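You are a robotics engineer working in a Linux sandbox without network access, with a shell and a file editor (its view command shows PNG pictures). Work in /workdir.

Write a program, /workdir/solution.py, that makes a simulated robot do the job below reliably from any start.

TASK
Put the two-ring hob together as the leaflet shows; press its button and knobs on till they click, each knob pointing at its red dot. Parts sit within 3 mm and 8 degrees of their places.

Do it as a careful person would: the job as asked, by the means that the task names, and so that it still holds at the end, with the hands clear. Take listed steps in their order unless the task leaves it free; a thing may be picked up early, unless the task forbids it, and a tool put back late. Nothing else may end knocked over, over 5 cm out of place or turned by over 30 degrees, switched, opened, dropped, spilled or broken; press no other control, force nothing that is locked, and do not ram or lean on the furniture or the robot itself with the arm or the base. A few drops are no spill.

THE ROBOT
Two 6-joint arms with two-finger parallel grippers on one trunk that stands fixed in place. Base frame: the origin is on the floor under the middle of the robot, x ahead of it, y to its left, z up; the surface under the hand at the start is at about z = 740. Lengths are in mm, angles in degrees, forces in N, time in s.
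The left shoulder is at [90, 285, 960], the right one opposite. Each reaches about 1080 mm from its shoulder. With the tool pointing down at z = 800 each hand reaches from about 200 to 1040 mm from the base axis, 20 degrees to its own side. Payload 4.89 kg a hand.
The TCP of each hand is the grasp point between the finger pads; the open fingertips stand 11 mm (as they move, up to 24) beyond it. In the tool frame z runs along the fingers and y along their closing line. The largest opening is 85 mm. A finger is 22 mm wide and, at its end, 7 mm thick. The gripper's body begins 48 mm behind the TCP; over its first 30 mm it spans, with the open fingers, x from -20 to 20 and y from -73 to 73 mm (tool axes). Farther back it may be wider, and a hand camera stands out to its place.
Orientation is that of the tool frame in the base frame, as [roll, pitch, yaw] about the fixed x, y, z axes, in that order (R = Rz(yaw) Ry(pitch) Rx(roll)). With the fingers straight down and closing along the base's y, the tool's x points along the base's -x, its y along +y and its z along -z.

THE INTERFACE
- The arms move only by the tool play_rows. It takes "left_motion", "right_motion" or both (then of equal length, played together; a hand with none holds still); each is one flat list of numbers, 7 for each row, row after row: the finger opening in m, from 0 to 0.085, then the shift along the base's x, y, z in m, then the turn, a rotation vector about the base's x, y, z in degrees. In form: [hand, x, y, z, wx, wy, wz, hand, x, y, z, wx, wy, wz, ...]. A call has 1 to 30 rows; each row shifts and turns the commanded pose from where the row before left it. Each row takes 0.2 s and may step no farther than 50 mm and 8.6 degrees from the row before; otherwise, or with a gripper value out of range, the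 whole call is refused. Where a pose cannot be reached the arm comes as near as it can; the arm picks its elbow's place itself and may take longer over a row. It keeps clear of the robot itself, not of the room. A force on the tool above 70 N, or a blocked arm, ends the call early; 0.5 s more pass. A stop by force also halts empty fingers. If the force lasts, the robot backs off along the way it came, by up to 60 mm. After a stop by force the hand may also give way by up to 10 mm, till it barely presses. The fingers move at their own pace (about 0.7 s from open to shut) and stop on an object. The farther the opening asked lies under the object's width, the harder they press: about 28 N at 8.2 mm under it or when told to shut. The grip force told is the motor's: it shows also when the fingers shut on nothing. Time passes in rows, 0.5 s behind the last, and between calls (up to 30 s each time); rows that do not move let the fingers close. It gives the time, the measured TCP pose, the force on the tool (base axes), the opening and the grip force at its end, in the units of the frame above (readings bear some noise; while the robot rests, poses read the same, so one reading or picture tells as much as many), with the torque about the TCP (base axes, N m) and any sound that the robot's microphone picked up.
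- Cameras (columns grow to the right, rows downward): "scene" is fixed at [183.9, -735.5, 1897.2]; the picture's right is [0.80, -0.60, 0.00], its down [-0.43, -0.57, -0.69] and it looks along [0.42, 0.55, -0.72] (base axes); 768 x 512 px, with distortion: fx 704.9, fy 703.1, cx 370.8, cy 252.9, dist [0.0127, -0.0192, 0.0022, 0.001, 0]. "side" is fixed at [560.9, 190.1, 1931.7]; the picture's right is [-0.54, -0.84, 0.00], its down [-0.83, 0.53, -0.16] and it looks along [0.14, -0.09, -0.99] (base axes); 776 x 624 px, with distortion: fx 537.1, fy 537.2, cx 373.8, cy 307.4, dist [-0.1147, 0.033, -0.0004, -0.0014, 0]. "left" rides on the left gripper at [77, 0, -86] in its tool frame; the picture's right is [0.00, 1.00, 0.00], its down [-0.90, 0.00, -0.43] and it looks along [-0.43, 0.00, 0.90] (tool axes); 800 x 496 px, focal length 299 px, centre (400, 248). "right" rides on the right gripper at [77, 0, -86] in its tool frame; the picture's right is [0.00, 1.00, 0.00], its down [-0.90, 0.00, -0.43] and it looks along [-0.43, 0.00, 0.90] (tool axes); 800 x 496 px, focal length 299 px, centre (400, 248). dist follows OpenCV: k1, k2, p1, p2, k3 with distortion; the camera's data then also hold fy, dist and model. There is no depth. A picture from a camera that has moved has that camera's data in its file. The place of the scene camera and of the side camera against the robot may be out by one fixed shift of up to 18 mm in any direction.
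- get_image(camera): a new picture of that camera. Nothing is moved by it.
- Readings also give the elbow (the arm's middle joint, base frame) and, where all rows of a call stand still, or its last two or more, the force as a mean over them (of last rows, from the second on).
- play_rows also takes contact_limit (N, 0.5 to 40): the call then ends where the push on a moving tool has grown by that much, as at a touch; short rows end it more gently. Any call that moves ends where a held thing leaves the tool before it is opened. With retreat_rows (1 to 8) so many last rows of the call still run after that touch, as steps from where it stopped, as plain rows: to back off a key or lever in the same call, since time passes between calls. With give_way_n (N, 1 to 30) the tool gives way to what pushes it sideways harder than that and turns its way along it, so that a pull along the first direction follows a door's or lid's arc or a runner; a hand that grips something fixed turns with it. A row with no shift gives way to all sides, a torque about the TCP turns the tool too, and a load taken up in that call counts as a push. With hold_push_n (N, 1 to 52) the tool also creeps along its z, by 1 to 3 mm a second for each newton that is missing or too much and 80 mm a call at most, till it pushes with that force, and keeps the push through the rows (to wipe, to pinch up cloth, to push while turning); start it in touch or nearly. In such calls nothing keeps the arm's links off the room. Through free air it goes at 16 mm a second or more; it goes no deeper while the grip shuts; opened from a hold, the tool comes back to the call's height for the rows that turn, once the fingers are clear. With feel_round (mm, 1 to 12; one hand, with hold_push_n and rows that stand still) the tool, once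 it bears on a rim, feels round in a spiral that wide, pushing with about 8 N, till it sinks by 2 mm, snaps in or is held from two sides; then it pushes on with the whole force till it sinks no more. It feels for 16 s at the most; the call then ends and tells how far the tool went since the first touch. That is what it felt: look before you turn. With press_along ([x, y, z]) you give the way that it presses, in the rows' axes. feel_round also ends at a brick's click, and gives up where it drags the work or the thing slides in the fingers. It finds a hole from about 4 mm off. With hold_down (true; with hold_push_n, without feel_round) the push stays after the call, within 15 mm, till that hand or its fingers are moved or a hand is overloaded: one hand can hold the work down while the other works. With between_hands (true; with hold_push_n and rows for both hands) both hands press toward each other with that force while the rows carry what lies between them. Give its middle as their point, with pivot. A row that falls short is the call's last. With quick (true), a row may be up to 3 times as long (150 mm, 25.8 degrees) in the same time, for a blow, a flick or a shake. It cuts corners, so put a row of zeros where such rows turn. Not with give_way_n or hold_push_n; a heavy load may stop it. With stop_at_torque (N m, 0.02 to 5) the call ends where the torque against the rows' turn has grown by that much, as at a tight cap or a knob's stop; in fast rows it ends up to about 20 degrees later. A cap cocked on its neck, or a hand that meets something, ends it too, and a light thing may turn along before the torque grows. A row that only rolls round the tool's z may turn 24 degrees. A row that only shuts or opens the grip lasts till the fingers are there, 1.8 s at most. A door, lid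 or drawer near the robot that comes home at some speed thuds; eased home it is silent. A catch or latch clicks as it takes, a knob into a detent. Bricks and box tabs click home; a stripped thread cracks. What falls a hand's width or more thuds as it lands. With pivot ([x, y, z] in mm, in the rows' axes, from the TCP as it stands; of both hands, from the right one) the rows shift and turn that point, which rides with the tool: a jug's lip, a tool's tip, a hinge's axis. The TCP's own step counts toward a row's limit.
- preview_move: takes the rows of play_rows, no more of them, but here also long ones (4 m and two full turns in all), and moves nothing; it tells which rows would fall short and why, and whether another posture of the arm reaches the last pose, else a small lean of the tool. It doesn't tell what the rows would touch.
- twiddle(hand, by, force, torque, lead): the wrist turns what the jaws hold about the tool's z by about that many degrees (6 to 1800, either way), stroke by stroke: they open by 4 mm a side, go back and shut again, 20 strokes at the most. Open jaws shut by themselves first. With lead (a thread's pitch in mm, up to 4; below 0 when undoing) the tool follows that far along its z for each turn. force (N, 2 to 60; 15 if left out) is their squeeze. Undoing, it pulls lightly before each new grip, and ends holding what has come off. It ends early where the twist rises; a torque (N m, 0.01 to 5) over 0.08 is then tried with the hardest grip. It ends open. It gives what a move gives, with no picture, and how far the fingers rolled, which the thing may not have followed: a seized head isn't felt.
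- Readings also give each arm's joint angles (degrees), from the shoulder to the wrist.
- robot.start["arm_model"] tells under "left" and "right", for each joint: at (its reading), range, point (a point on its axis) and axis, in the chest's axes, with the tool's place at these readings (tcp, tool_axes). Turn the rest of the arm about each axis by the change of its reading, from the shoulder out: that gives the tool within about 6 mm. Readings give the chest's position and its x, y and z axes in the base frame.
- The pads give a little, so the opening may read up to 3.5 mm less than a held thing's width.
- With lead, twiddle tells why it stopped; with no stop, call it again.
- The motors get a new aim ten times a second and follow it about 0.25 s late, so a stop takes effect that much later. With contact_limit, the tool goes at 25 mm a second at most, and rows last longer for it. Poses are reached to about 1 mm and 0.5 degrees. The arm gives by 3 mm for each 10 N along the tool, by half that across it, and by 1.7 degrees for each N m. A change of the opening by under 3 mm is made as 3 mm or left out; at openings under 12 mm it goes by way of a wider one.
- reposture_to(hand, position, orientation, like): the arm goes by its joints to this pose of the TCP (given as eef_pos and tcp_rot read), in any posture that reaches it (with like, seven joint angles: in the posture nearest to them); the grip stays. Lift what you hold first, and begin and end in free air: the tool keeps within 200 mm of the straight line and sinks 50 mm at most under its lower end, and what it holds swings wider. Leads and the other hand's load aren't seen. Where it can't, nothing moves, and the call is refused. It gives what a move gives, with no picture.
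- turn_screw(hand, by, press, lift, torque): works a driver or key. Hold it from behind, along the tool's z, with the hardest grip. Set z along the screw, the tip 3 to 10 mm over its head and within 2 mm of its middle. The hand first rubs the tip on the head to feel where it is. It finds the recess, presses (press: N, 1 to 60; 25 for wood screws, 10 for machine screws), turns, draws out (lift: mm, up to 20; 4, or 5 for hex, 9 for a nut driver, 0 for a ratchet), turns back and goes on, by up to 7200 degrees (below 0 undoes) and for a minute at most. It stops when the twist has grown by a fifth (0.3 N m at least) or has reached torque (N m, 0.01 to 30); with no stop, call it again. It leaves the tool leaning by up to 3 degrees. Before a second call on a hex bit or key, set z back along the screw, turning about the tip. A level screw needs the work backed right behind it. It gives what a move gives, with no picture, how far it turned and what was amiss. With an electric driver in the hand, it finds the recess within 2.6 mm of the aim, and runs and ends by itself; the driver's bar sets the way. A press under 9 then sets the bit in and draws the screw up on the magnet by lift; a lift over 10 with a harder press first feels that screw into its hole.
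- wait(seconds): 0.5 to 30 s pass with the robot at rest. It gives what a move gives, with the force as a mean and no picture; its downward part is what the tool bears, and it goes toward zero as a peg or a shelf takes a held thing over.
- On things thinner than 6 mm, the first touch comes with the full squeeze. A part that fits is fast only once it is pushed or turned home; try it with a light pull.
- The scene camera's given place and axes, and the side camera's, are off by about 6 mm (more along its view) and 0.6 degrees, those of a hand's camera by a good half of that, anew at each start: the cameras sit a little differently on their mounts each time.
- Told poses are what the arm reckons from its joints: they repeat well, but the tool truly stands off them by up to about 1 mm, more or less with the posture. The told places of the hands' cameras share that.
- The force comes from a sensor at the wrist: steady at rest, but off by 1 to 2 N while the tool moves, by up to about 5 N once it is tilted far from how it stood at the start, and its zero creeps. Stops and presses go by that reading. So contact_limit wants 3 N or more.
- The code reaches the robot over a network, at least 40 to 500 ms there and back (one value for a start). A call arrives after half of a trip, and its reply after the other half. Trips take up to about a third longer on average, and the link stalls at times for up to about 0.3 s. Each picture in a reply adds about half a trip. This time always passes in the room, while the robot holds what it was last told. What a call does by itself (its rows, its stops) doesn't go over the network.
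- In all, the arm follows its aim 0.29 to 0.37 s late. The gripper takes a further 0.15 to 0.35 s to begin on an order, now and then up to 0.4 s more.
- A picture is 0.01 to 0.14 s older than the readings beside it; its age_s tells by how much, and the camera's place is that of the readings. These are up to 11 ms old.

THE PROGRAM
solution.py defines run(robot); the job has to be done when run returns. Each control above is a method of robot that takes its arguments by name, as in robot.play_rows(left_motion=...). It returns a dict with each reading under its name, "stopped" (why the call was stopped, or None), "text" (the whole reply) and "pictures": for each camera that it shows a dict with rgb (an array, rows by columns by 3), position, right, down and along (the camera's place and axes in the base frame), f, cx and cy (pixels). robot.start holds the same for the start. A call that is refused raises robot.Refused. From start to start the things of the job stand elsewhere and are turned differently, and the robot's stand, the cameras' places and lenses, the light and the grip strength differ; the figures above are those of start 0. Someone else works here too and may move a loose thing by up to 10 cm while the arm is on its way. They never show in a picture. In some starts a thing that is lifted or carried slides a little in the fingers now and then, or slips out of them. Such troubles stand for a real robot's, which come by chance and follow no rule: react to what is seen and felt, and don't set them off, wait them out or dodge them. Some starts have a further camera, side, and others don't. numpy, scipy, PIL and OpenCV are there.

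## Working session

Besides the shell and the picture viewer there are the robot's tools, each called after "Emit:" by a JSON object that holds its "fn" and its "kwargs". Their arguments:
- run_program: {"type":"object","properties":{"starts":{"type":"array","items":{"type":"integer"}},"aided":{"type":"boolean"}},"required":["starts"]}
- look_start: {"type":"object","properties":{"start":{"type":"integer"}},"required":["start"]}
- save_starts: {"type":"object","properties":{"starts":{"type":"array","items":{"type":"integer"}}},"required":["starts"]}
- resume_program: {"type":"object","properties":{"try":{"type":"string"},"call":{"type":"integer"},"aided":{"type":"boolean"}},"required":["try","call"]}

Start 0 reads:
clock: 0.0
left_eef_pos: [590.4, 400.7, 1107.1]
left_tcp_rot: [180.0, 0.0, 180.0]
left_contact_force: [0.0, 0.0, 0.0]
left_wrist_torque: [0.0, 0.0, 0.0]
left_gripper_width: 85.2
left_grip_force: 0.0
left_joint angles: [-12.5, 3.2, 0.0, 92.1, 95.2, 90.0, -12.5]
left_elbow: [84.0, 418.1, 1384.0]
right_eef_pos: [650.7, -177.8, 1042.7]
right_tcp_rot: [180.0, 0.0, -180.0]
right_contact_force: [0.0, 0.0, 0.0]
right_wrist_torque: [0.0, 0.0, 0.0]
right_gripper_width: 85.2
right_grip_force: 0.2
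right_joint angles: [10.2, 19.2, 0.0, 82.0, 101.2, 90.0, 10.2]
right_elbow: [196.0, -388.0, 1360.9]
chest position: [-0.1, -0.2, 959.9]
chest axes: [[1.0, 0.0, 0.0], [0.0, 1.0, 0.0], [0.0, 0.0, 1.0]]
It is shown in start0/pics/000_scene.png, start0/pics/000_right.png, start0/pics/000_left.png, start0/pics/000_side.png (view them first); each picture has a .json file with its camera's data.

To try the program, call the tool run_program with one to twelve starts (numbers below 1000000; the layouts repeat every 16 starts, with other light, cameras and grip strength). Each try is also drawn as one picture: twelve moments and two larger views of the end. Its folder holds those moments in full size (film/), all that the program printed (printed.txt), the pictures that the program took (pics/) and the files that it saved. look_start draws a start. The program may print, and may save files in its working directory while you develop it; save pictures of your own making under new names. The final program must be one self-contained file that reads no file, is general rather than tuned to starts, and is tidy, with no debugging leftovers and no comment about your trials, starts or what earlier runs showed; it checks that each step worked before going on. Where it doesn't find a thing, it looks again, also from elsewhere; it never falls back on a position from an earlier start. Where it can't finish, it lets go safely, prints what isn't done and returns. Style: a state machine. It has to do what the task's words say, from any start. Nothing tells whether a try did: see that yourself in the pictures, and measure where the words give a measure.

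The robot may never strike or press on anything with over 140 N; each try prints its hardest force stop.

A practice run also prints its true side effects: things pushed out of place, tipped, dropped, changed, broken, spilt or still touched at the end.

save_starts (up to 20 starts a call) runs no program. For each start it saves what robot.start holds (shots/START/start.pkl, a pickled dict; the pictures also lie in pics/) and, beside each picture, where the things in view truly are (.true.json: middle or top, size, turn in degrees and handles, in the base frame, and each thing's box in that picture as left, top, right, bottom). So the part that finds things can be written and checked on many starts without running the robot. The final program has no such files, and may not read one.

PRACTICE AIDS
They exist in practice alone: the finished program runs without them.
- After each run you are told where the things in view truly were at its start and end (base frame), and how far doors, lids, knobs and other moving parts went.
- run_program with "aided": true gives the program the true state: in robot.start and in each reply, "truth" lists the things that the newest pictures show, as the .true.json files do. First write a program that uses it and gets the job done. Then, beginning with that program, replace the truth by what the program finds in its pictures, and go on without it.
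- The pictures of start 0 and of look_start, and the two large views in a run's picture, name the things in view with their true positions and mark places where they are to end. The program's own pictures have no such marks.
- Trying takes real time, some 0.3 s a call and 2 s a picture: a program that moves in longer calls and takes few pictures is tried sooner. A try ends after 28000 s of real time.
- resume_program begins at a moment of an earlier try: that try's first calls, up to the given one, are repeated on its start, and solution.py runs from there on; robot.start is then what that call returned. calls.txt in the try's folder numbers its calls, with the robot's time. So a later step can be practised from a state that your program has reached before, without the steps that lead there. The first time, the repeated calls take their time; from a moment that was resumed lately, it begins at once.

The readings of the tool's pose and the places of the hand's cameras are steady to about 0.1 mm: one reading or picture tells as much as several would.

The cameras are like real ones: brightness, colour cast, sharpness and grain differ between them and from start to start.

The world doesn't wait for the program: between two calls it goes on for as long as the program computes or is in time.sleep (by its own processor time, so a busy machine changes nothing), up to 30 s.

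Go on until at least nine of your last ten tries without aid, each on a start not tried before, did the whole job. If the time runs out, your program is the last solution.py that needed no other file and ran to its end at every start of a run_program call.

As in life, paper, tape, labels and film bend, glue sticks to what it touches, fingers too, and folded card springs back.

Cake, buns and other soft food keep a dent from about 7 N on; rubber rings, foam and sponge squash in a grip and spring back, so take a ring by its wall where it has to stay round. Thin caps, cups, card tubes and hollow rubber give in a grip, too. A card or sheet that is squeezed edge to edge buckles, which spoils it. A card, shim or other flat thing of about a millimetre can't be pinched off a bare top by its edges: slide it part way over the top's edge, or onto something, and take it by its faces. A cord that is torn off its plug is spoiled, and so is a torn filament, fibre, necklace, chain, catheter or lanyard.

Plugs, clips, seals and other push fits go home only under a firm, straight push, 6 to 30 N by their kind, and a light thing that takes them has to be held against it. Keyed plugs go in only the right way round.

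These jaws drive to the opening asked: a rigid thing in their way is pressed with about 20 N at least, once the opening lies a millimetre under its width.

```bash
cd /workdir; ls -laR . | head -50; cat start0/pics/*.json; nproc; free -g; python3 -c "import cv2, scipy, numpy; print(cv2.__version__, scipy.__version__, numpy.__version__)"
```

```text
.:
total 16
drwxr-xr-x  4 agent agent 4096 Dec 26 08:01 .
drwxr-xr-x 22 root  root  4096 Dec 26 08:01 ..
drwxr-xr-x  2 agent agent 4096 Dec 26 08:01 pics
drwxr-xr-x  3 agent agent 4096 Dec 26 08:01 start0

./pics:
total 8
drwxr-xr-x 2 agent agent 4096 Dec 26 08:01 .
drwxr-xr-x 4 agent agent 4096 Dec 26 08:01 ..

./start0:
total 12
drwxr-xr-x 3 agent agent 4096 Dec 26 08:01 .
drwxr-xr-x 4 agent agent 4096 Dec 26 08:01 ..
drwxr-xr-x 2 agent agent 4096 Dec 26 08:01 pics

./start0/pics:
total 2604
drwxr-xr-x 2 agent agent   4096 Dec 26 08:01 .
drwxr-xr-x 3 agent agent   4096 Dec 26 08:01 ..
-rw-r--r-- 1 agent agent    191 Jan  1  1970 000_left.json
-rw-r--r-- 1 agent agent 585429 Jan  1  1970 000_left.png
-rw-r--r-- 1 agent agent    194 Jan  1  1970 000_right.json
-rw-r--r-- 1 agent agent 522500 Jan  1  1970 000_right.png
-rw-r--r-- 1 agent agent    271 Jan  1  1970 000_scene.json
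-rw-r--r-- 1 agent agent 725748 Jan  1  1970 000_scene.png
-rw-r--r-- 1 agent agent    275 Jan  1  1970 000_side.json
-rw-r--r-- 1 agent agent 802610 Jan  1  1970 000_side.png
{"position": [513.5, 400.2, 1193.1], "right": [0.0002, 1.0, 0.0007], "down": [0.903, -0.0005, 0.4297], "along": [0.4297, 0.0006, -0.903], "f": 298.7, "cx": 400.0, "cy": 248.0, "age_s": 0.047}{"position": [573.8, -177.2, 1130.0], "right": [-0.0002, 1.0, 0.0002], "down": [0.9031, 0.0001, 0.4294], "along": [0.4294, 0.0003, -0.9031], "f": 298.7, "cx": 400.0, "cy": 248.0, "age_s": 0.025}{"position": [183.9, -735.5, 1897.2], "right": [0.7977, -0.603, 0.0], "down": [-0.4336, -0.5736, -0.695], "along": [0.4191, 0.5544, -0.719], "f": 704.9, "cx": 370.8, "cy": 252.9, "fy": 703.1, "dist": [0.0127, -0.0192, 0.0022, 0.001, 0], "model": "radial", "age_s": 0.021}{"position": [560.9, 190.1, 1931.7], "right": [-0.5414, -0.8408, 0.0], "down": [-0.8295, 0.5341, -0.1635], "along": [0.1375, -0.0885, -0.9865], "f": 537.1, "cx": 373.8, "cy": 307.4, "fy": 537.2, "dist": [-0.1147, 0.033, -0.0004, -0.0014, 0], "model": "radial", "age_s": 0.02}2
               total        used        free      shared  buff/cache   available
Mem:               3           0           3           0           0           3
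Swap:              0           0           0
4.12.0 1.16.1 2.3.5
```

View /workdir/start0/pics/000_scene.png

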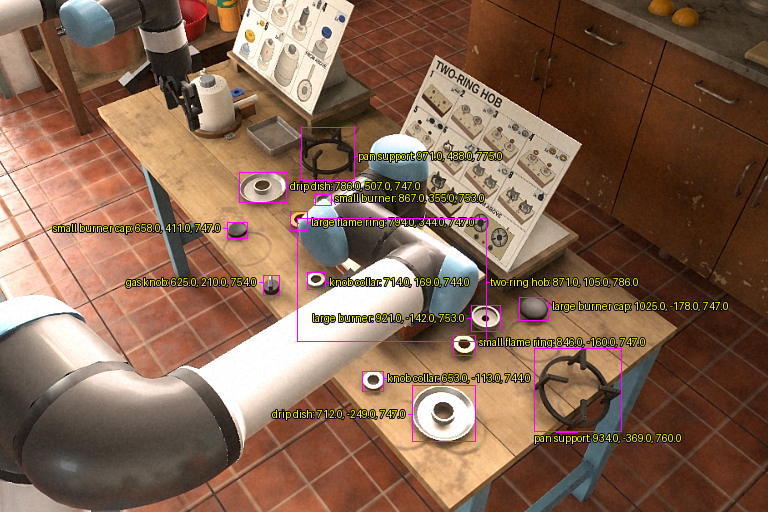

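View /workdir/start0/pics/000_right.png

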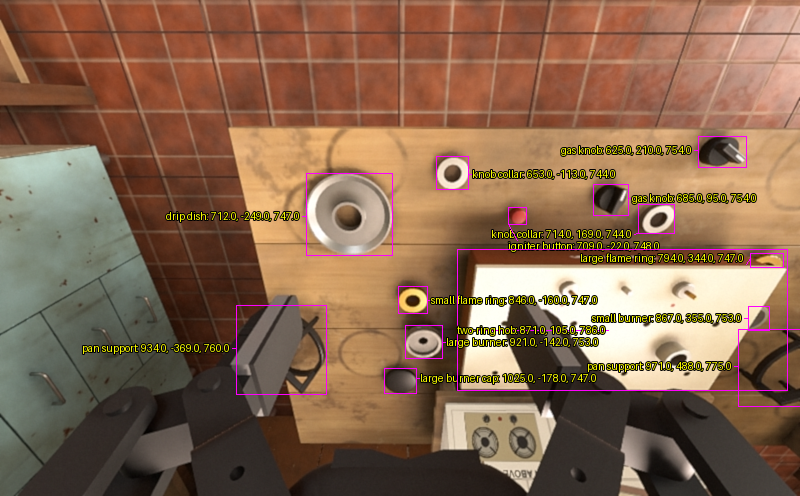

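View /workdir/start0/pics/000_left.png

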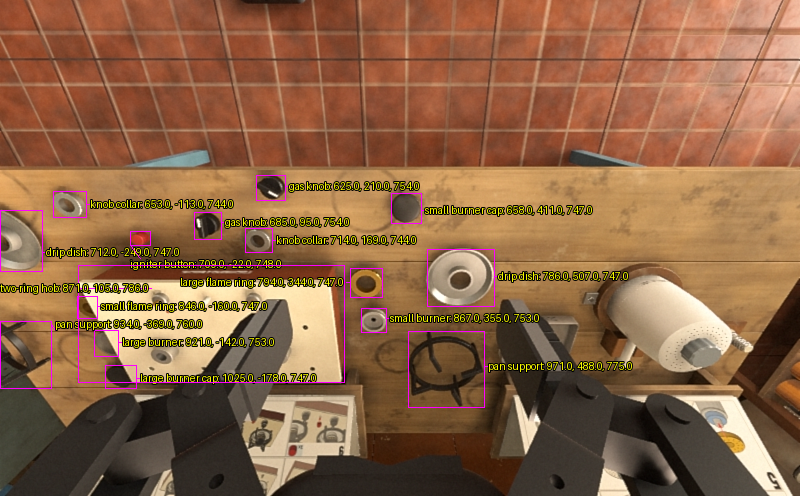

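View /workdir/start0/pics/000_side.png

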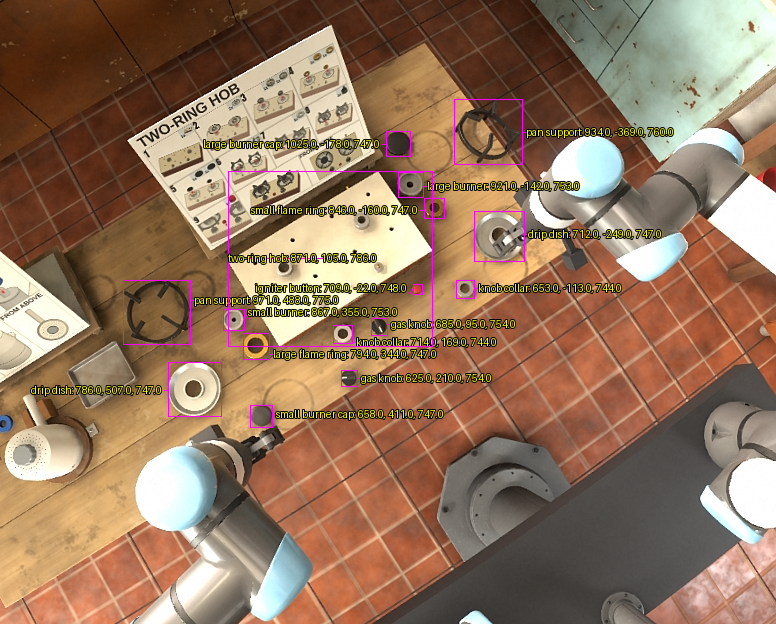

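Emit:
{"fn": "save_starts", "kwargs": {"starts": [0,1,2,3,4,5,6,7,8,9,10,11,12,13,14,15]}}

```text
shots/0: start.pkl, pics/000_scene.true.json, pics/000_right.true.json, pics/000_left.true.json, pics/000_side.true.json
shots/1: start.pkl, pics/000_scene.true.json, pics/000_right.true.json, pics/000_left.true.json, pics/000_side.true.json
shots/2: start.pkl, pics/000_scene.true.json, pics/000_right.true.json, pics/000_left.true.json, pics/000_side.true.json
shots/3: start.pkl, pics/000_scene.true.json, pics/000_right.true.json, pics/000_left.true.json, pics/000_side.true.json
shots/4: start.pkl, pics/000_scene.true.json, pics/000_right.true.json, pics/000_left.true.json, pics/000_side.true.json
shots/5: start.pkl, pics/000_scene.true.json, pics/000_right.true.json, pics/000_left.true.json, pics/000_side.true.json
shots/6: start.pkl, pics/000_scene.true.json, pics/000_right.true.json, pics/000_left.true.json, pics/000_side.true.json
shots/7: start.pkl, pics/000_scene.true.json, pics/000_right.true.json, pics/000_left.true.json, pics/000_side.true.json
shots/8: start.pkl, pics/000_scene.true.json, pics/000_right.true.json, pics/000_left.true.json, pics/000_side.true.json
shots/9: start.pkl, pics/000_scene.true.json, pics/000_right.true.json, pics/000_left.true.json, pics/000_side.true.json
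shots/10: start.pkl, pics/000_scene.true.json, pics/000_right.true.json, pics/000_left.true.json, pics/000_side.true.json
shots/11: start.pkl, pics/000_scene.true.json, pics/000_right.true.json, pics/000_left.true.json, pics/000_side.true.json
shots/12: start.pkl, pics/000_scene.true.json, pics/000_right.true.json, pics/000_left.true.json, pics/000_side.true.json
shots/13: start.pkl, pics/000_scene.true.json, pics/000_right.true.json, pics/000_left.true.json, pics/000_side.true.json
shots/14: start.pkl, pics/000_scene.true.json, pics/000_right.true.json, pics/000_left.true.json, pics/000_side.true.json
shots/15: start.pkl, pics/000_scene.true.json, pics/000_right.true.json, pics/000_left.true.json, pics/000_side.true.json
```

```bash
cd /workdir; ls shots/0 shots/0/pics; cat shots/0/pics/000_side.true.json; python3 -c "
import pickle
d=pickle.load(open('shots/0/start.pkl','rb'))
for k,v in d.items():
    if k=='pictures':
        for c,p in v.items(): print(c,{a:(b if a!='rgb' else b.shape) for a,b in p.items()})
    else: print(k,v)
"
```

```text
shots/0:
pics
start.pkl

shots/0/pics:
000_left.json
000_left.png
000_left.true.json
000_right.json
000_right.png
000_right.true.json
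000_scene.json
000_scene.png
000_scene.true.json
000_side.json
000_side.png
000_side.true.json
{"time_s": 0.0, "things": [{"name": "drip dish", "centre": [786.0, 507.0, 747.0], "size": [116.0, 116.0, 15.0], "yaw": -73.0, "tilt": 0, "foot_top_z": [740.0, 755.0], "box": [168, 362, 221, 416]}, {"name": "large burner", "centre": [921.0, -142.0, 753.0], "size": [58.0, 55.0, 27.0], "yaw": -91.0, "tilt": 0, "foot_top_z": [740.0, 767.0], "box": [398, 172, 423, 197]}, {"name": "large flame ring", "centre": [794.0, 344.0, 747.0], "size": [56.0, 53.0, 14.0], "yaw": -176.0, "tilt": 0, "foot_top_z": [740.0, 754.0], "box": [243, 333, 269, 359]}, {"name": "large burner cap", "centre": [1025.0, -178.0, 747.0], "size": [58.0, 58.0, 14.0], "yaw": -155.0, "tilt": 0, "foot_top_z": [740.0, 754.0], "box": [386, 131, 410, 156]}, {"name": "pan support", "centre": [971.0, 488.0, 775.0], "size": [138.0, 138.0, 70.0], "yaw": -108.0, "tilt": 0, "foot_top_z": [740.0, 810.0], "box": [123, 280, 190, 344]}, {"name": "knob collar", "centre": [714.0, 169.0, 744.0], "size": [40.0, 38.0, 9.0], "yaw": -64.0, "tilt": 0, "foot_top_z": [740.0, 749.0], "box": [333, 325, 352, 343]}, {"name": "drip dish", "centre": [712.0, -249.0, 747.0], "size": [116.0, 116.0, 15.0], "yaw": -98.0, "tilt": 0, "foot_top_z": [740.0, 755.0], "box": [474, 211, 524, 261]}, {"name": "small burner", "centre": [867.0, 355.0, 753.0], "size": [46.0, 44.0, 27.0], "yaw": -75.0, "tilt": 0, "foot_top_z": [740.0, 767.0], "box": [223, 309, 244, 330]}, {"name": "small flame ring", "centre": [846.0, -160.0, 747.0], "size": [44.0, 42.0, 14.0], "yaw": -70.0, "tilt": 0, "foot_top_z": [740.0, 754.0], "box": [424, 198, 444, 218]}, {"name": "small burner cap", "centre": [658.0, 411.0, 747.0], "size": [46.0, 46.0, 14.0], "yaw": -4.0, "tilt": 0, "foot_top_z":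 [740.0, 753.0], "box": [250, 405, 272, 427]}, {"name": "pan support", "centre": [934.0, -369.0, 760.0], "size": [138.0, 138.0, 70.0], "yaw": 89.0, "tilt": 17, "foot_top_z": [706.0, 814.0], "box": [454, 99, 522, 164]}, {"name": "knob collar", "centre": [653.0, -113.0, 744.0], "size": [40.0, 38.0, 9.0], "yaw": -92.0, "tilt": 0, "foot_top_z": [740.0, 749.0], "box": [456, 280, 474, 298]}, {"name": "gas knob", "centre": [625.0, 210.0, 754.0], "size": [34.0, 34.0, 28.0], "yaw": -30.0, "tilt": 0, "foot_top_z": [740.0, 768.0], "box": [341, 370, 357, 386]}, {"name": "gas knob", "centre": [685.0, 95.0, 754.0], "size": [34.0, 34.0, 28.0], "yaw": 83.0, "tilt": 0, "foot_top_z": [740.0, 768.0], "box": [371, 318, 387, 335]}, {"name": "igniter button", "centre": [709.0, -22.0, 748.0], "size": [20.0, 20.0, 16.0], "yaw": 89.0, "tilt": 0, "foot_top_z": [740.0, 756.0], "box": [413, 284, 422, 294]}, {"name": "two-ring hob", "centre": [871.0, 105.0, 786.0], "size": [380.0, 233.0, 92.0], "yaw": -90.0, "tilt": 0, "foot_top_z": [740.0, 832.0], "box": [228, 171, 432, 346]}]}stopped None
text clock: 0.0
left_eef_pos: [590.4, 400.7, 1107.1]
left_tcp_rot: [180.0, 0.0, 180.0]
left_contact_force: [0.0, 0.0, 0.0]
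left_wrist_torque: [0.0, 0.0, 0.0]
left_gripper_width: 85.2
left_grip_force: 0.0
left_joint angles: [-12.5, 3.2, 0.0, 92.1, 95.2, 90.0, -12.5]
left_elbow: [84.0, 418.1, 1384.0]
right_eef_pos: [650.7, -177.8, 1042.7]
right_tcp_rot: [180.0, 0.0, -180.0]
right_contact_force: [0.0, 0.0, 0.0]
right_wrist_torque: [0.0, 0.0, 0.0]
right_gripper_width: 85.2
right_grip_force: 0.2
right_joint angles: [10.2, 19.2, 0.0, 82.0, 101.2, 90.0, 10.2]
right_elbow: [196.0, -388.0, 1360.9]
chest position: [-0.1, -0.2, 959.9]
chest axes: [[1.0, 0.0, 0.0], [0.0, 1.0, 0.0], [0.0, 0.0, 1.0]]
clock 0.0
left_eef_pos [590.4, 400.7, 1107.1]
left_tcp_rot [180.0, 0.0, 180.0]
left_contact_force [0.0, 0.0, 0.0]
left_wrist_torque [0.0, 0.0, 0.0]
left_gripper_width 85.2
left_grip_force 0.0
left_joint angles [-12.5, 3.2, 0.0, 92.1, 95.2, 90.0, -12.5]
left_elbow [84.0, 418.1, 1384.0]
right_eef_pos [650.7, -177.8, 1042.7]
right_tcp_rot [180.0, 0.0, -180.0]
right_contact_force [0.0, 0.0, 0.0]
right_wrist_torque [0.0, 0.0, 0.0]
right_gripper_width 85.2
right_grip_force 0.2
right_joint angles [10.2, 19.2, 0.0, 82.0, 101.2, 90.0, 10.2]
right_elbow [196.0, -388.0, 1360.9]
chest position [-0.1, -0.2, 959.9]
chest axes [[1.0, 0.0, 0.0], [0.0, 1.0, 0.0], [0.0, 0.0, 1.0]]
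scene {'position': array([ 183.9, -735.5, 1897.2]), 'right': array([ 0.7977, -0.603 ,  0.    ]), 'down': array([-0.4336, -0.5736, -0.695 ]), 'along': array([ 0.4191,  0.5544, -0.719 ]), 'f': 704.9, 'cx': 370.8, 'cy': 252.9, 'fy': 703.1, 'dist': array([ 0.0127, -0.0192,  0.0022,  0.001 ,  0.    ]), 'model': 'radial', 'age_s': 0.021, 'rgb': (512, 768, 3)}
right {'position': array([ 573.8, -177.2, 1130. ]), 'right': array([-2.e-04,  1.e+00,  2.e-04]), 'down': array([9.031e-01, 1.000e-04, 4.294e-01]), 'along': array([ 4.294e-01,  3.000e-04, -9.031e-01]), 'f': 298.7, 'cx': 400.0, 'cy': 248.0, 'age_s': 0.025, 'rgb': (496, 800, 3)}
left {'position': array([ 513.5,  400.2, 1193.1]), 'right': array([2.e-04, 1.e+00, 7.e-04]), 'down': array([ 9.030e-01, -5.000e-04,  4.297e-01]), 'along': array([ 4.297e-01,  6.000e-04, -9.030e-01]), 'f': 298.7, 'cx': 400.0, 'cy': 248.0, 'age_s': 0.047, 'rgb': (496, 800, 3)}
side {'position': array([ 560.9,  190.1, 1931.7]), 'right': array([-0.5414, -0.8408,  0.    ]), 'down': array([-0.8295,  0.5341, -0.1635]), 'along': array([ 0.1375, -0.0885, -0.9865]), 'f': 537.1, 'cx': 373.8, 'cy': 307.4, 'fy': 537.2, 'dist': array([-0.1147,  0.033 , -0.0004, -0.0014,  0.    ]), 'model': 'radial', 'age_s': 0.02, 'rgb': (624, 776, 3)}
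arm_model {'left': {'at': [-12.52, 3.15, 0.0, 92.06, 95.22, 90.0, -12.53], 'range': [[-170.0, 170.0], [-95.0, 112.0], [0.0, 0.0], [2.0, 164.0], [-66.0, 273.0], [-170.0, 170.0], [-175.0, 175.0]], 'point': [[60.0, 420.0, 0.0], [89.9, 285.3, 0.0], [89.9, 285.3, 0.0], [84.3, 418.2, 424.4], [465.4, 502.8, 388.8], [493.0, 378.9, 388.8], [590.6, 400.5, 288.8]], 'axis': [[0.0, 0.0, -1.0], [-0.2167, 0.9762, 0.0], [0.0, 0.0, 0.0], [-0.2167, 0.9762, 0.0], [0.2167, -0.9762, 0.0], [0.9762, 0.2167, 0.0002], [-0.0002, -0.0001, 1.0]], 'slides': [False, False, False, False, False, False, False], 'tcp': [590.6, 400.6, 146.8], 'tool_axes': [[-1.0, 0.0002, -0.0002], [0.0002, 1.0, 0.0001], [0.0002, 0.0001, -1.0]]}, 'right': {'at': [10.2, 19.21, 0.0, 82.03, 101.22, 90.03, 10.18], 'range': [[-170.0, 170.0], [-95.0, 112.0], [0.0, 0.0], [2.0, 164.0], [-66.0, 273.0], [-170.0, 170.0], [-175.0, 175.0]], 'point': [[60.0, -420.0, 0.0], [35.6, -284.2, 0.0], [35.6, -284.2, 0.0], [196.4, -388.4, 401.3], [574.8, -320.3, 324.9], [552.3, -195.3, 324.9], [650.7, -177.7, 224.9]], 'axis': [[0.0, 0.0, 1.0], [-0.177, 0.9842, 0.0], [0.0, 0.0, 0.0], [-0.177, 0.9842, 0.0], [0.177, -0.9842, 0.0], [-0.9842, -0.177, 0.0002], [-0.0002, -0.0005, -1.0]], 'slides': [False, False, False, False, False, False, False], 'tcp': [650.7, -177.7, 82.9], 'tool_axes': [[-1.0, -0.0003, 0.0002], [-0.0003, 1.0, -0.0005], [-0.0002, -0.0005, -1.0]]}}
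```

```bash
cd /workdir; cat > tools_summary.py <<'E'
import json,glob,pickle,sys
for s in range(16):
    T={}
    for f in glob.glob(f'shots/{s}/pics/*.true.json'):
        for t in json.load(open(f))['things']:
            T[(t['name'],tuple(t['centre']))]=t
    d=pickle.load(open(f'shots/{s}/start.pkl','rb'))
    print('START',s,d['left_eef_pos'],d['right_eef_pos'],d['chest position'],list(d['pictures']))
    for k in sorted(T):
        t=T[k]
        print('   ',t['name'],t['centre'],t['size'],t['yaw'],t['tilt'],t['foot_top_z'],[ (a,b) for a,b in t.items() if a not in('name','centre','size','yaw','tilt','foot_top_z','box')])
E
python3 tools_summary.py | head -150
```

```text
START 0 [590.4, 400.7, 1107.1] [650.7, -177.8, 1042.7] [-0.1, -0.2, 959.9] ['scene', 'right', 'left', 'side']
    drip dish [712.0, -249.0, 747.0] [116.0, 116.0, 15.0] -98.0 0 [740.0, 755.0] []
    drip dish [786.0, 507.0, 747.0] [116.0, 116.0, 15.0] -73.0 0 [740.0, 755.0] []
    gas knob [625.0, 210.0, 754.0] [34.0, 34.0, 28.0] -30.0 0 [740.0, 768.0] []
    gas knob [685.0, 95.0, 754.0] [34.0, 34.0, 28.0] 83.0 0 [740.0, 768.0] []
    igniter button [709.0, -22.0, 748.0] [20.0, 20.0, 16.0] 89.0 0 [740.0, 756.0] []
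    knob collar [653.0, -113.0, 744.0] [40.0, 38.0, 9.0] -92.0 0 [740.0, 749.0] []
    knob collar [714.0, 169.0, 744.0] [40.0, 38.0, 9.0] -64.0 0 [740.0, 749.0] []
    large burner [921.0, -142.0, 753.0] [58.0, 55.0, 27.0] -91.0 0 [740.0, 767.0] []
    large burner cap [1025.0, -178.0, 747.0] [58.0, 58.0, 14.0] -155.0 0 [740.0, 754.0] []
    large flame ring [794.0, 344.0, 747.0] [56.0, 53.0, 14.0] -176.0 0 [740.0, 754.0] []
    pan support [934.0, -369.0, 760.0] [138.0, 138.0, 70.0] 89.0 17 [706.0, 814.0] []
    pan support [971.0, 488.0, 775.0] [138.0, 138.0, 70.0] -108.0 0 [740.0, 810.0] []
    small burner [867.0, 355.0, 753.0] [46.0, 44.0, 27.0] -75.0 0 [740.0, 767.0] []
    small burner cap [658.0, 411.0, 747.0] [46.0, 46.0, 14.0] -4.0 0 [740.0, 753.0] []
    small flame ring [846.0, -160.0, 747.0] [44.0, 42.0, 14.0] -70.0 0 [740.0, 754.0] []
    two-ring hob [871.0, 105.0, 786.0] [380.0, 233.0, 92.0] -90.0 0 [740.0, 832.0] []
START 1 [536.0, 290.0, 1067.4] [696.1, -293.9, 1041.3] [0.0, 0.1, 959.9] ['scene', 'right', 'left', 'side']
    drip dish [751.0, -415.0, 747.0] [116.0, 116.0, 15.0] 110.0 0 [740.0, 755.0] []
    drip dish [778.0, 448.0, 747.0] [116.0, 116.0, 15.0] -116.0 0 [740.0, 755.0] []
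    gas knob [698.0, -58.0, 754.0] [34.0, 34.0, 28.0] 115.0 0 [740.0, 768.0] []
    gas knob [713.0, 58.0, 754.0] [34.0, 34.0, 28.0] 130.0 0 [740.0, 768.0] []
    igniter button [774.0, 64.0, 748.0] [20.0, 20.0, 16.0] -75.0 0 [740.0, 756.0] []
    knob collar [751.0, -139.0, 744.0] [40.0, 38.0, 9.0] 12.0 0 [740.0, 749.0] []
    knob collar [753.0, 299.0, 744.0] [40.0, 38.0, 9.0] -73.0 0 [740.0, 749.0] []
    large burner [1069.0, -294.0, 753.0] [58.0, 55.0, 27.0] 81.0 0 [740.0, 767.0] []
    large burner cap [734.0, -291.0, 747.0] [58.0, 58.0, 14.0] -79.0 0 [740.0, 754.0] []
    large flame ring [871.0, 248.0, 747.0] [56.0, 53.0, 14.0] -89.0 0 [740.0, 754.0] []
    pan support [931.0, -373.0, 775.0] [138.0, 138.0, 70.0] -93.0 0 [740.0, 810.0] []
    pan support [973.0, 390.0, 775.0] [138.0, 138.0, 70.0] 38.0 0 [740.0, 810.0] []
    small burner [947.0, 250.0, 753.0] [46.0, 44.0, 27.0] -99.0 0 [740.0, 767.0] []
    small burner cap [753.0, 190.0, 747.0] [46.0, 46.0, 14.0] 42.0 0 [740.0, 754.0] []
    small flame ring [900.0, -251.0, 747.0] [44.0, 42.0, 14.0] 47.0 0 [740.0, 754.0] []
START 2 [518.9, 212.7, 1018.3] [523.4, -200.5, 1020.2] [0.2, 0.0, 960.2] ['scene', 'right', 'left', 'side']
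    drip dish [715.0, 261.0, 747.0] [116.0, 116.0, 15.0] 79.0 0 [740.0, 755.0] []
    drip dish [721.0, -483.0, 747.0] [116.0, 116.0, 15.0] -145.0 0 [740.0, 755.0] []
    gas knob [630.0, -20.0, 754.0] [34.0, 34.0, 28.0] -29.0 0 [740.0, 768.0] []
    gas knob [701.0, -226.0, 754.0] [34.0, 34.0, 28.0] -4.0 0 [740.0, 768.0] []
    igniter button [713.0, -96.0, 748.0] [20.0, 20.0, 16.0] 60.0 0 [740.0, 756.0] []
    knob collar [667.0, -326.0, 744.0] [40.0, 38.0, 9.0] 53.0 0 [740.0, 749.0] []
    knob collar [706.0, 66.0, 744.0] [40.0, 38.0, 9.0] -33.0 0 [740.0, 749.0] []
    large burner [943.0, -290.0, 753.0] [58.0, 55.0, 27.0] -147.0 0 [740.0, 767.0] []
    large burner cap [782.0, -320.0, 747.0] [58.0, 58.0, 14.0] -159.0 0 [740.0, 754.0] []
    large flame ring [885.0, 222.0, 747.0] [56.0, 53.0, 14.0] 147.0 0 [740.0, 754.0] []
    pan support [889.0, -448.0, 775.0] [138.0, 138.0, 70.0] -92.0 0 [740.0, 810.0] []
    pan support [964.0, 356.0, 775.0] [138.0, 138.0, 70.0] -92.0 0 [740.0, 810.0] []
    small burner [1008.0, 235.0, 753.0] [46.0, 44.0, 27.0] 106.0 0 [740.0, 767.0] []
    small burner cap [728.0, 389.0, 747.0] [46.0, 46.0, 14.0] -162.0 0 [740.0, 754.0] []
    small flame ring [707.0, -160.0, 747.0] [44.0, 42.0, 14.0] -172.0 0 [740.0, 754.0] []
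    two-ring hob [871.0, -45.0, 786.0] [380.0, 233.0, 92.0] -90.0 0 [740.0, 832.0] []
START 3 [502.5, 248.6, 1092.5] [567.3, -211.0, 1103.8] [-0.0, -0.0, 960.0] ['scene', 'right', 'left', 'side']
    drip dish [737.0, 498.0, 747.0] [116.0, 116.0, 15.0] 122.0 0 [740.0, 755.0] []
    drip dish [751.0, -406.0, 747.0] [116.0, 116.0, 15.0] -86.0 0 [740.0, 755.0] []
    gas knob [624.0, -98.0, 754.0] [34.0, 34.0, 28.0] 158.0 0 [740.0, 768.0] []
    gas knob [697.0, 5.0, 754.0] [34.0, 34.0, 28.0] -72.0 0 [740.0, 768.0] []
    igniter button [639.0, 17.0, 748.0] [20.0, 20.0, 16.0] 57.0 0 [740.0, 756.0] []
    knob collar [640.0, -417.0, 744.0] [40.0, 38.0, 9.0] 115.0 0 [740.0, 749.0] []
    knob collar [694.0, -112.0, 744.0] [40.0, 38.0, 9.0] 59.0 0 [740.0, 749.0] []
    large burner [956.0, -274.0, 753.0] [58.0, 55.0, 27.0] 77.0 0 [740.0, 767.0] []
    large burner cap [704.0, -253.0, 747.0] [58.0, 58.0, 14.0] 114.0 0 [740.0, 754.0] []
    large flame ring [759.0, 301.0, 747.0] [56.0, 53.0, 14.0] -123.0 0 [740.0, 754.0] []
    pan support [1006.0, -423.0, 775.0] [138.0, 138.0, 70.0] -111.0 0 [740.0, 810.0] []
    pan support [1023.0, 347.0, 775.0] [138.0, 138.0, 70.0] -28.0 0 [740.0, 810.0] []
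    small burner [864.0, 256.0, 753.0] [46.0, 44.0, 27.0] 34.0 0 [740.0, 767.0] []
    small burner cap [673.0, 189.0, 747.0] [46.0, 46.0, 14.0] -147.0 0 [740.0, 754.0] []
    small flame ring [812.0, -274.0, 747.0] [44.0, 42.0, 14.0] 143.0 0 [740.0, 754.0] []
START 4 [654.1, 184.0, 1053.6] [660.1, -345.6, 1107.1] [-0.0, -0.1, 959.9] ['scene', 'right', 'left', 'side']
    drip dish [669.0, 304.0, 747.0] [116.0, 116.0, 15.0] 110.0 0 [740.0, 755.0] []
    drip dish [684.0, -460.0, 747.0] [116.0, 116.0, 15.0] -84.0 0 [740.0, 755.0] []
    gas knob [678.0, -160.0, 754.0] [34.0, 34.0, 28.0] -40.0 0 [740.0, 768.0] []
    gas knob [712.0, 15.0, 754.0] [34.0, 34.0, 28.0] 39.0 0 [740.0, 768.0] []
    igniter button [666.0, -80.0, 748.0] [20.0, 20.0, 16.0] 112.0 0 [740.0, 756.0] []
    knob collar [665.0, -254.0, 744.0] [40.0, 38.0, 9.0] 75.0 0 [740.0, 749.0] []
    knob collar [695.0, 115.0, 744.0] [40.0, 38.0, 9.0] -54.0 0 [740.0, 749.0] []
    large burner [850.0, -292.0, 753.0] [58.0, 55.0, 27.0] -152.0 0 [740.0, 767.0] []
    large burner cap [694.0, -346.0, 747.0] [58.0, 58.0, 14.0] -103.0 0 [740.0, 754.0] []
    large flame ring [912.0, 207.0, 747.0] [56.0, 53.0, 14.0] -70.0 0 [740.0, 754.0] []
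    pan support [848.0, 346.0, 775.0] [138.0, 138.0, 70.0] -95.0 0 [740.0, 810.0] []
    pan support [1050.0, -372.0, 775.0] [138.0, 138.0, 70.0] -105.0 0 [740.0, 810.0] []
    small burner [1079.0, 333.0, 753.0] [46.0, 44.0, 27.0] -146.0 0 [740.0, 767.0] []
    small burner cap [644.0, 19.0, 747.0] [46.0, 46.0, 14.0] -95.0 0 [740.0, 754.0] []
    small flame ring [838.0, -474.0, 747.0] [44.0, 42.0, 14.0] 101.0 0 [740.0, 754.0] []
    two-ring hob [872.0, -45.0, 786.0] [380.0, 233.0, 92.0] -90.0 0 [740.0, 832.0] []
START 5 [543.5, 137.9, 1109.2] [552.2, -372.2, 1048.5] [0.2, -0.1, 960.1] ['scene', 'right', 'left', 'side']
    drip dish [597.0, -442.0, 747.0] [116.0, 116.0, 15.0] -86.0 0 [740.0, 755.0] []
    drip dish [617.0, 270.0, 747.0] [116.0, 116.0, 15.0] -104.0 0 [740.0, 755.0] []
    gas knob [600.0, -136.0, 754.0] [34.0, 34.0, 28.0] 62.0 0 [740.0, 768.0] []
    gas knob [611.0, -29.0, 754.0] [34.0, 34.0, 28.0] -88.0 0 [740.0, 768.0] []
    igniter button [569.0, 87.0, 748.0] [20.0, 20.0, 16.0] 71.0 0 [740.0, 756.0] []
    knob collar [598.0, -255.0, 744.0] [40.0, 38.0, 9.0] 6.0 0 [740.0, 749.0] []
    knob collar [644.0, 414.0, 744.0] [40.0, 38.0, 9.0] -160.0 0 [740.0, 749.0] []
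    large burner [841.0, -284.0, 753.0] [58.0, 55.0, 27.0] -80.0 0 [740.0, 767.0] []
    large burner cap [573.0, -324.0, 747.0] [58.0, 58.0, 14.0] -91.0 0 [740.0, 754.0] []
    large flame ring [912.0, 319.0, 747.0] [56.0, 53.0, 14.0] 43.0 0 [740.0, 754.0] []
    pan support [781.0, -424.0, 775.0] [138.0, 138.0, 70.0] 84.0 0 [740.0, 810.0] []
    pan support [783.0, 319.0, 775.0] [138.0, 138.0, 70.0] 93.0 0 [740.0, 810.0] []
    small burner [862.0, 192.0, 753.0] [46.0, 44.0, 27.0] 142.0 0 [740.0, 767.0] []
    small burner cap [543.0, -66.0, 747.0] [46.0, 46.0, 14.0] -39.0 0 [740.0, 754.0] []
    small flame ring [739.0, -285.0, 747.0] [44.0, 42.0, 14.0] -83.0 0 [740.0, 754.0] []
    two-ring hob [772.0, -45.0, 786.0] [380.0, 233.0, 92.0] -90.0 0 [740.0, 832.0] []
START 6 [656.0, 288.2, 1068.7] [513.8, -224.1, 1011.3] [0.1, 0.1, 960.0] ['scene', 'right', 'left', 'side']
    drip dish [592.0, -353.0, 747.0] [116.0, 116.0, 15.0] -177.0 0 [740.0, 755.0] []
    drip dish [604.0, 486.0, 747.0] [116.0, 116.0, 15.0] -157.0 0 [740.0, 755.0] []
    gas knob [523.0, -46.0, 754.0] [34.0, 34.0, 28.0] 149.0 0 [740.0, 768.0] []
    gas knob [565.0, 113.0, 754.0] [34.0, 34.0, 28.0] 176.0 0 [740.0, 768.0] []
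    igniter button [516.0, 38.0, 748.0] [20.0, 20.0, 16.0] 30.0 0 [740.0, 756.0] []
    knob collar [478.0, 142.0, 744.0] [40.0, 38.0, 9.0] 0.0 0 [740.0, 749.0] []
    knob collar [550.0, -135.0, 744.0] [40.0, 38.0, 9.0] -19.0 0 [740.0, 749.0] []
    large burner [874.0, -266.0, 753.0] [58.0, 55.0, 27.0] 31.0 0 [740.0, 767.0] []
    large burner cap [544.0, -234.0, 747.0] [58.0, 58.0, 14.0] -58.0 0 [740.0, 754.0] []
    large flame ring [659.0, 355.0, 747.0] [56.0, 53.0, 14.0] -110.0 0 [740.0, 754.0] []
    pan support [748.0, -337.0, 775.0] [138.0, 138.0, 70.0] -91.0 0 [740.0, 810.0] []
    pan support [805.0, 452.0, 775.0] [138.0, 138.0, 70.0] -87.0 0 [740.0, 810.0] []
    small burner [855.0, 315.0, 753.0] [46.0, 44.0, 27.0] 100.0 0 [740.0, 767.0] []
    small burner cap [555.0, 225.0, 747.0] [46.0, 46.0, 14.0] 25.0 0 [740.0, 754.0] []
    small flame ring [763.0, -216.0, 747.0] [44.0, 42.0, 14.0] -9.0 0 [740.0, 754.0] []
    two-ring hob [721.0, 55.0, 786.0] [380.0, 233.0, 92.0] -90.0 0 [740.0, 832.0] []
START 7 [525.5, 194.6, 1093.6] [535.3, -166.8, 1049.0] [0.2, -0.1, 960.0] ['scene', 'right', 'left', 'side']
    drip dish [603.0, 424.0, 747.0] [116.0, 116.0, 15.0] -84.0 0 [740.0, 755.0] []
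    drip dish [627.0, -448.0, 747.0] [116.0, 116.0, 15.0] -126.0 0 [740.0, 755.0] []
    gas knob [550.0, -121.0, 754.0] [34.0, 34.0, 28.0] 88.0 0 [740.0, 768.0] []
    gas knob [614.0, 19.0, 754.0] [34.0, 34.0, 28.0] -97.0 0 [740.0, 768.0] []
    igniter button [606.0, -72.0, 748.0] [20.0, 20.0, 16.0] -154.0 0 [740.0, 756.0] []
    knob collar [704.0, 185.0, 744.0] [40.0, 38.0, 9.0] -160.0 0 [740.0, 749.0] []
    knob collar [868.0, -327.0, 744.0] [40.0, 38.0, 9.0] 66.0 0 [740.0, 749.0] []
    large burner [772.0, -315.0, 753.0] [58.0, 55.0, 27.0] -86.0 0 [740.0, 767.0] []
    large burner cap [675.0, -312.0, 747.0] [58.0, 58.0, 14.0] -81.0 0 [740.0, 754.0] []
    large flame ring [579.0, 169.0, 747.0] [56.0, 53.0, 14.0] -45.0 0 [740.0, 754.0] []
    pan support [832.0, -442.0, 775.0] [138.0, 138.0, 70.0] -176.0 0 [740.0, 810.0] []
    pan support [886.0, 291.0, 775.0] [138.0, 138.0, 70.0] 13.0 0 [740.0, 810.0] []
    small burner [672.0, 305.0, 753.0] [46.0, 44.0, 27.0] -87.0 0 [740.0, 767.0] []
    small burner cap [714.0, 403.0, 747.0] [46.0, 46.0, 14.0] 26.0 0 [740.0, 754.0] []
    small flame ring [589.0, -190.0, 747.0] [44.0, 42.0, 14.0] -61.0 0 [740.0, 754.0] []
    two-ring hob [771.0, -45.0, 786.0] [380.0, 233.0, 92.0] -90.0 0 [740.0, 832.0] []
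START 8 [612.2, 251.7, 1099.2] [549.1, -302.0, 1035.1] [-0.3, -0.0, 960.0] ['scene', 'right', 'left', 'side']
    drip dish [637.0, 327.0, 747.0] [116.0, 116.0, 15.0] 31.0 0 [740.0, 755.0] []
    drip dish [750.0, -476.0, 747.0] [116.0, 116.0, 15.0] -78.0 0 [740.0, 755.0] []
    gas knob [610.0, 50.0, 754.0] [34.0, 34.0, 28.0] 128.0 0 [740.0, 768.0] []
    gas knob [637.0, -142.0, 754.0] [34.0, 34.0, 28.0] 64.0 0 [740.0, 768.0] []
    igniter button [664.0, 46.0, 748.0] [20.0, 20.0, 16.0] 174.0 0 [740.0, 756.0] []
    knob collar [615.0, -440.0, 744.0] [40.0, 38.0, 9.0] 100.0 0 [740.0, 749.0] []
    knob collar [721.0, 158.0, 744.0] [40.0, 38.0, 9.0] -117.0 0 [740.0, 749.0] []
    large burner [915.0, -349.0, 753.0] [58.0, 55.0, 27.0] -62.0 0 [740.0, 767.0] []
    large burner cap [674.0, -340.0, 747.0] [58.0, 58.0, 14.0] 13.0 0 [740.0, 754.0] []
    large flame ring [578.0, 149.0, 747.0] [56.0, 53.0, 14.0] 69.0 0 [740.0, 754.0] []
    pan support [941.0, -500.0, 775.0] [138.0, 138.0, 70.0] -113.0 0 [740.0, 810.0] []
    pan support [998.0, 304.0, 775.0] [138.0, 138.0, 70.0] -97.0 0 [740.0, 810.0] []
    small burner [917.0, 173.0, 753.0] [46.0, 44.0, 27.0] 99.0 0 [740.0, 767.0] []
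    small burner cap [830.0, 195.0, 747.0] [46.0, 46.0, 14.0] 53.0 0 [740.0, 754.0] []
    small flame ring [596.0, -223.0, 747.0] [44.0, 42.0, 14.0] 10.0 0 [740.0, 754.0] []
```

```bash
cd /workdir; mkdir -p v; python3 -c "
import cv2,numpy as np
ims=[cv2.resize(cv2.imread(f'shots/{s}/pics/000_side.png'),(776,624)) for s in range(16)]
for k in range(4):
    a=ims[4*k:4*k+4]
    cv2.imwrite(f'v/side{k}.png',np.vstack([np.hstack(a[:2]),np.hstack(a[2:])]))
im=cv2.imread('shots/0/pics/000_scene.png')
cv2.imwrite('v/leaf.png',cv2.resize(im[40:290,380:600],None,fx=4,fy=4,interpolation=cv2.INTER_CUBIC))
"
```

```text
(no output)
```

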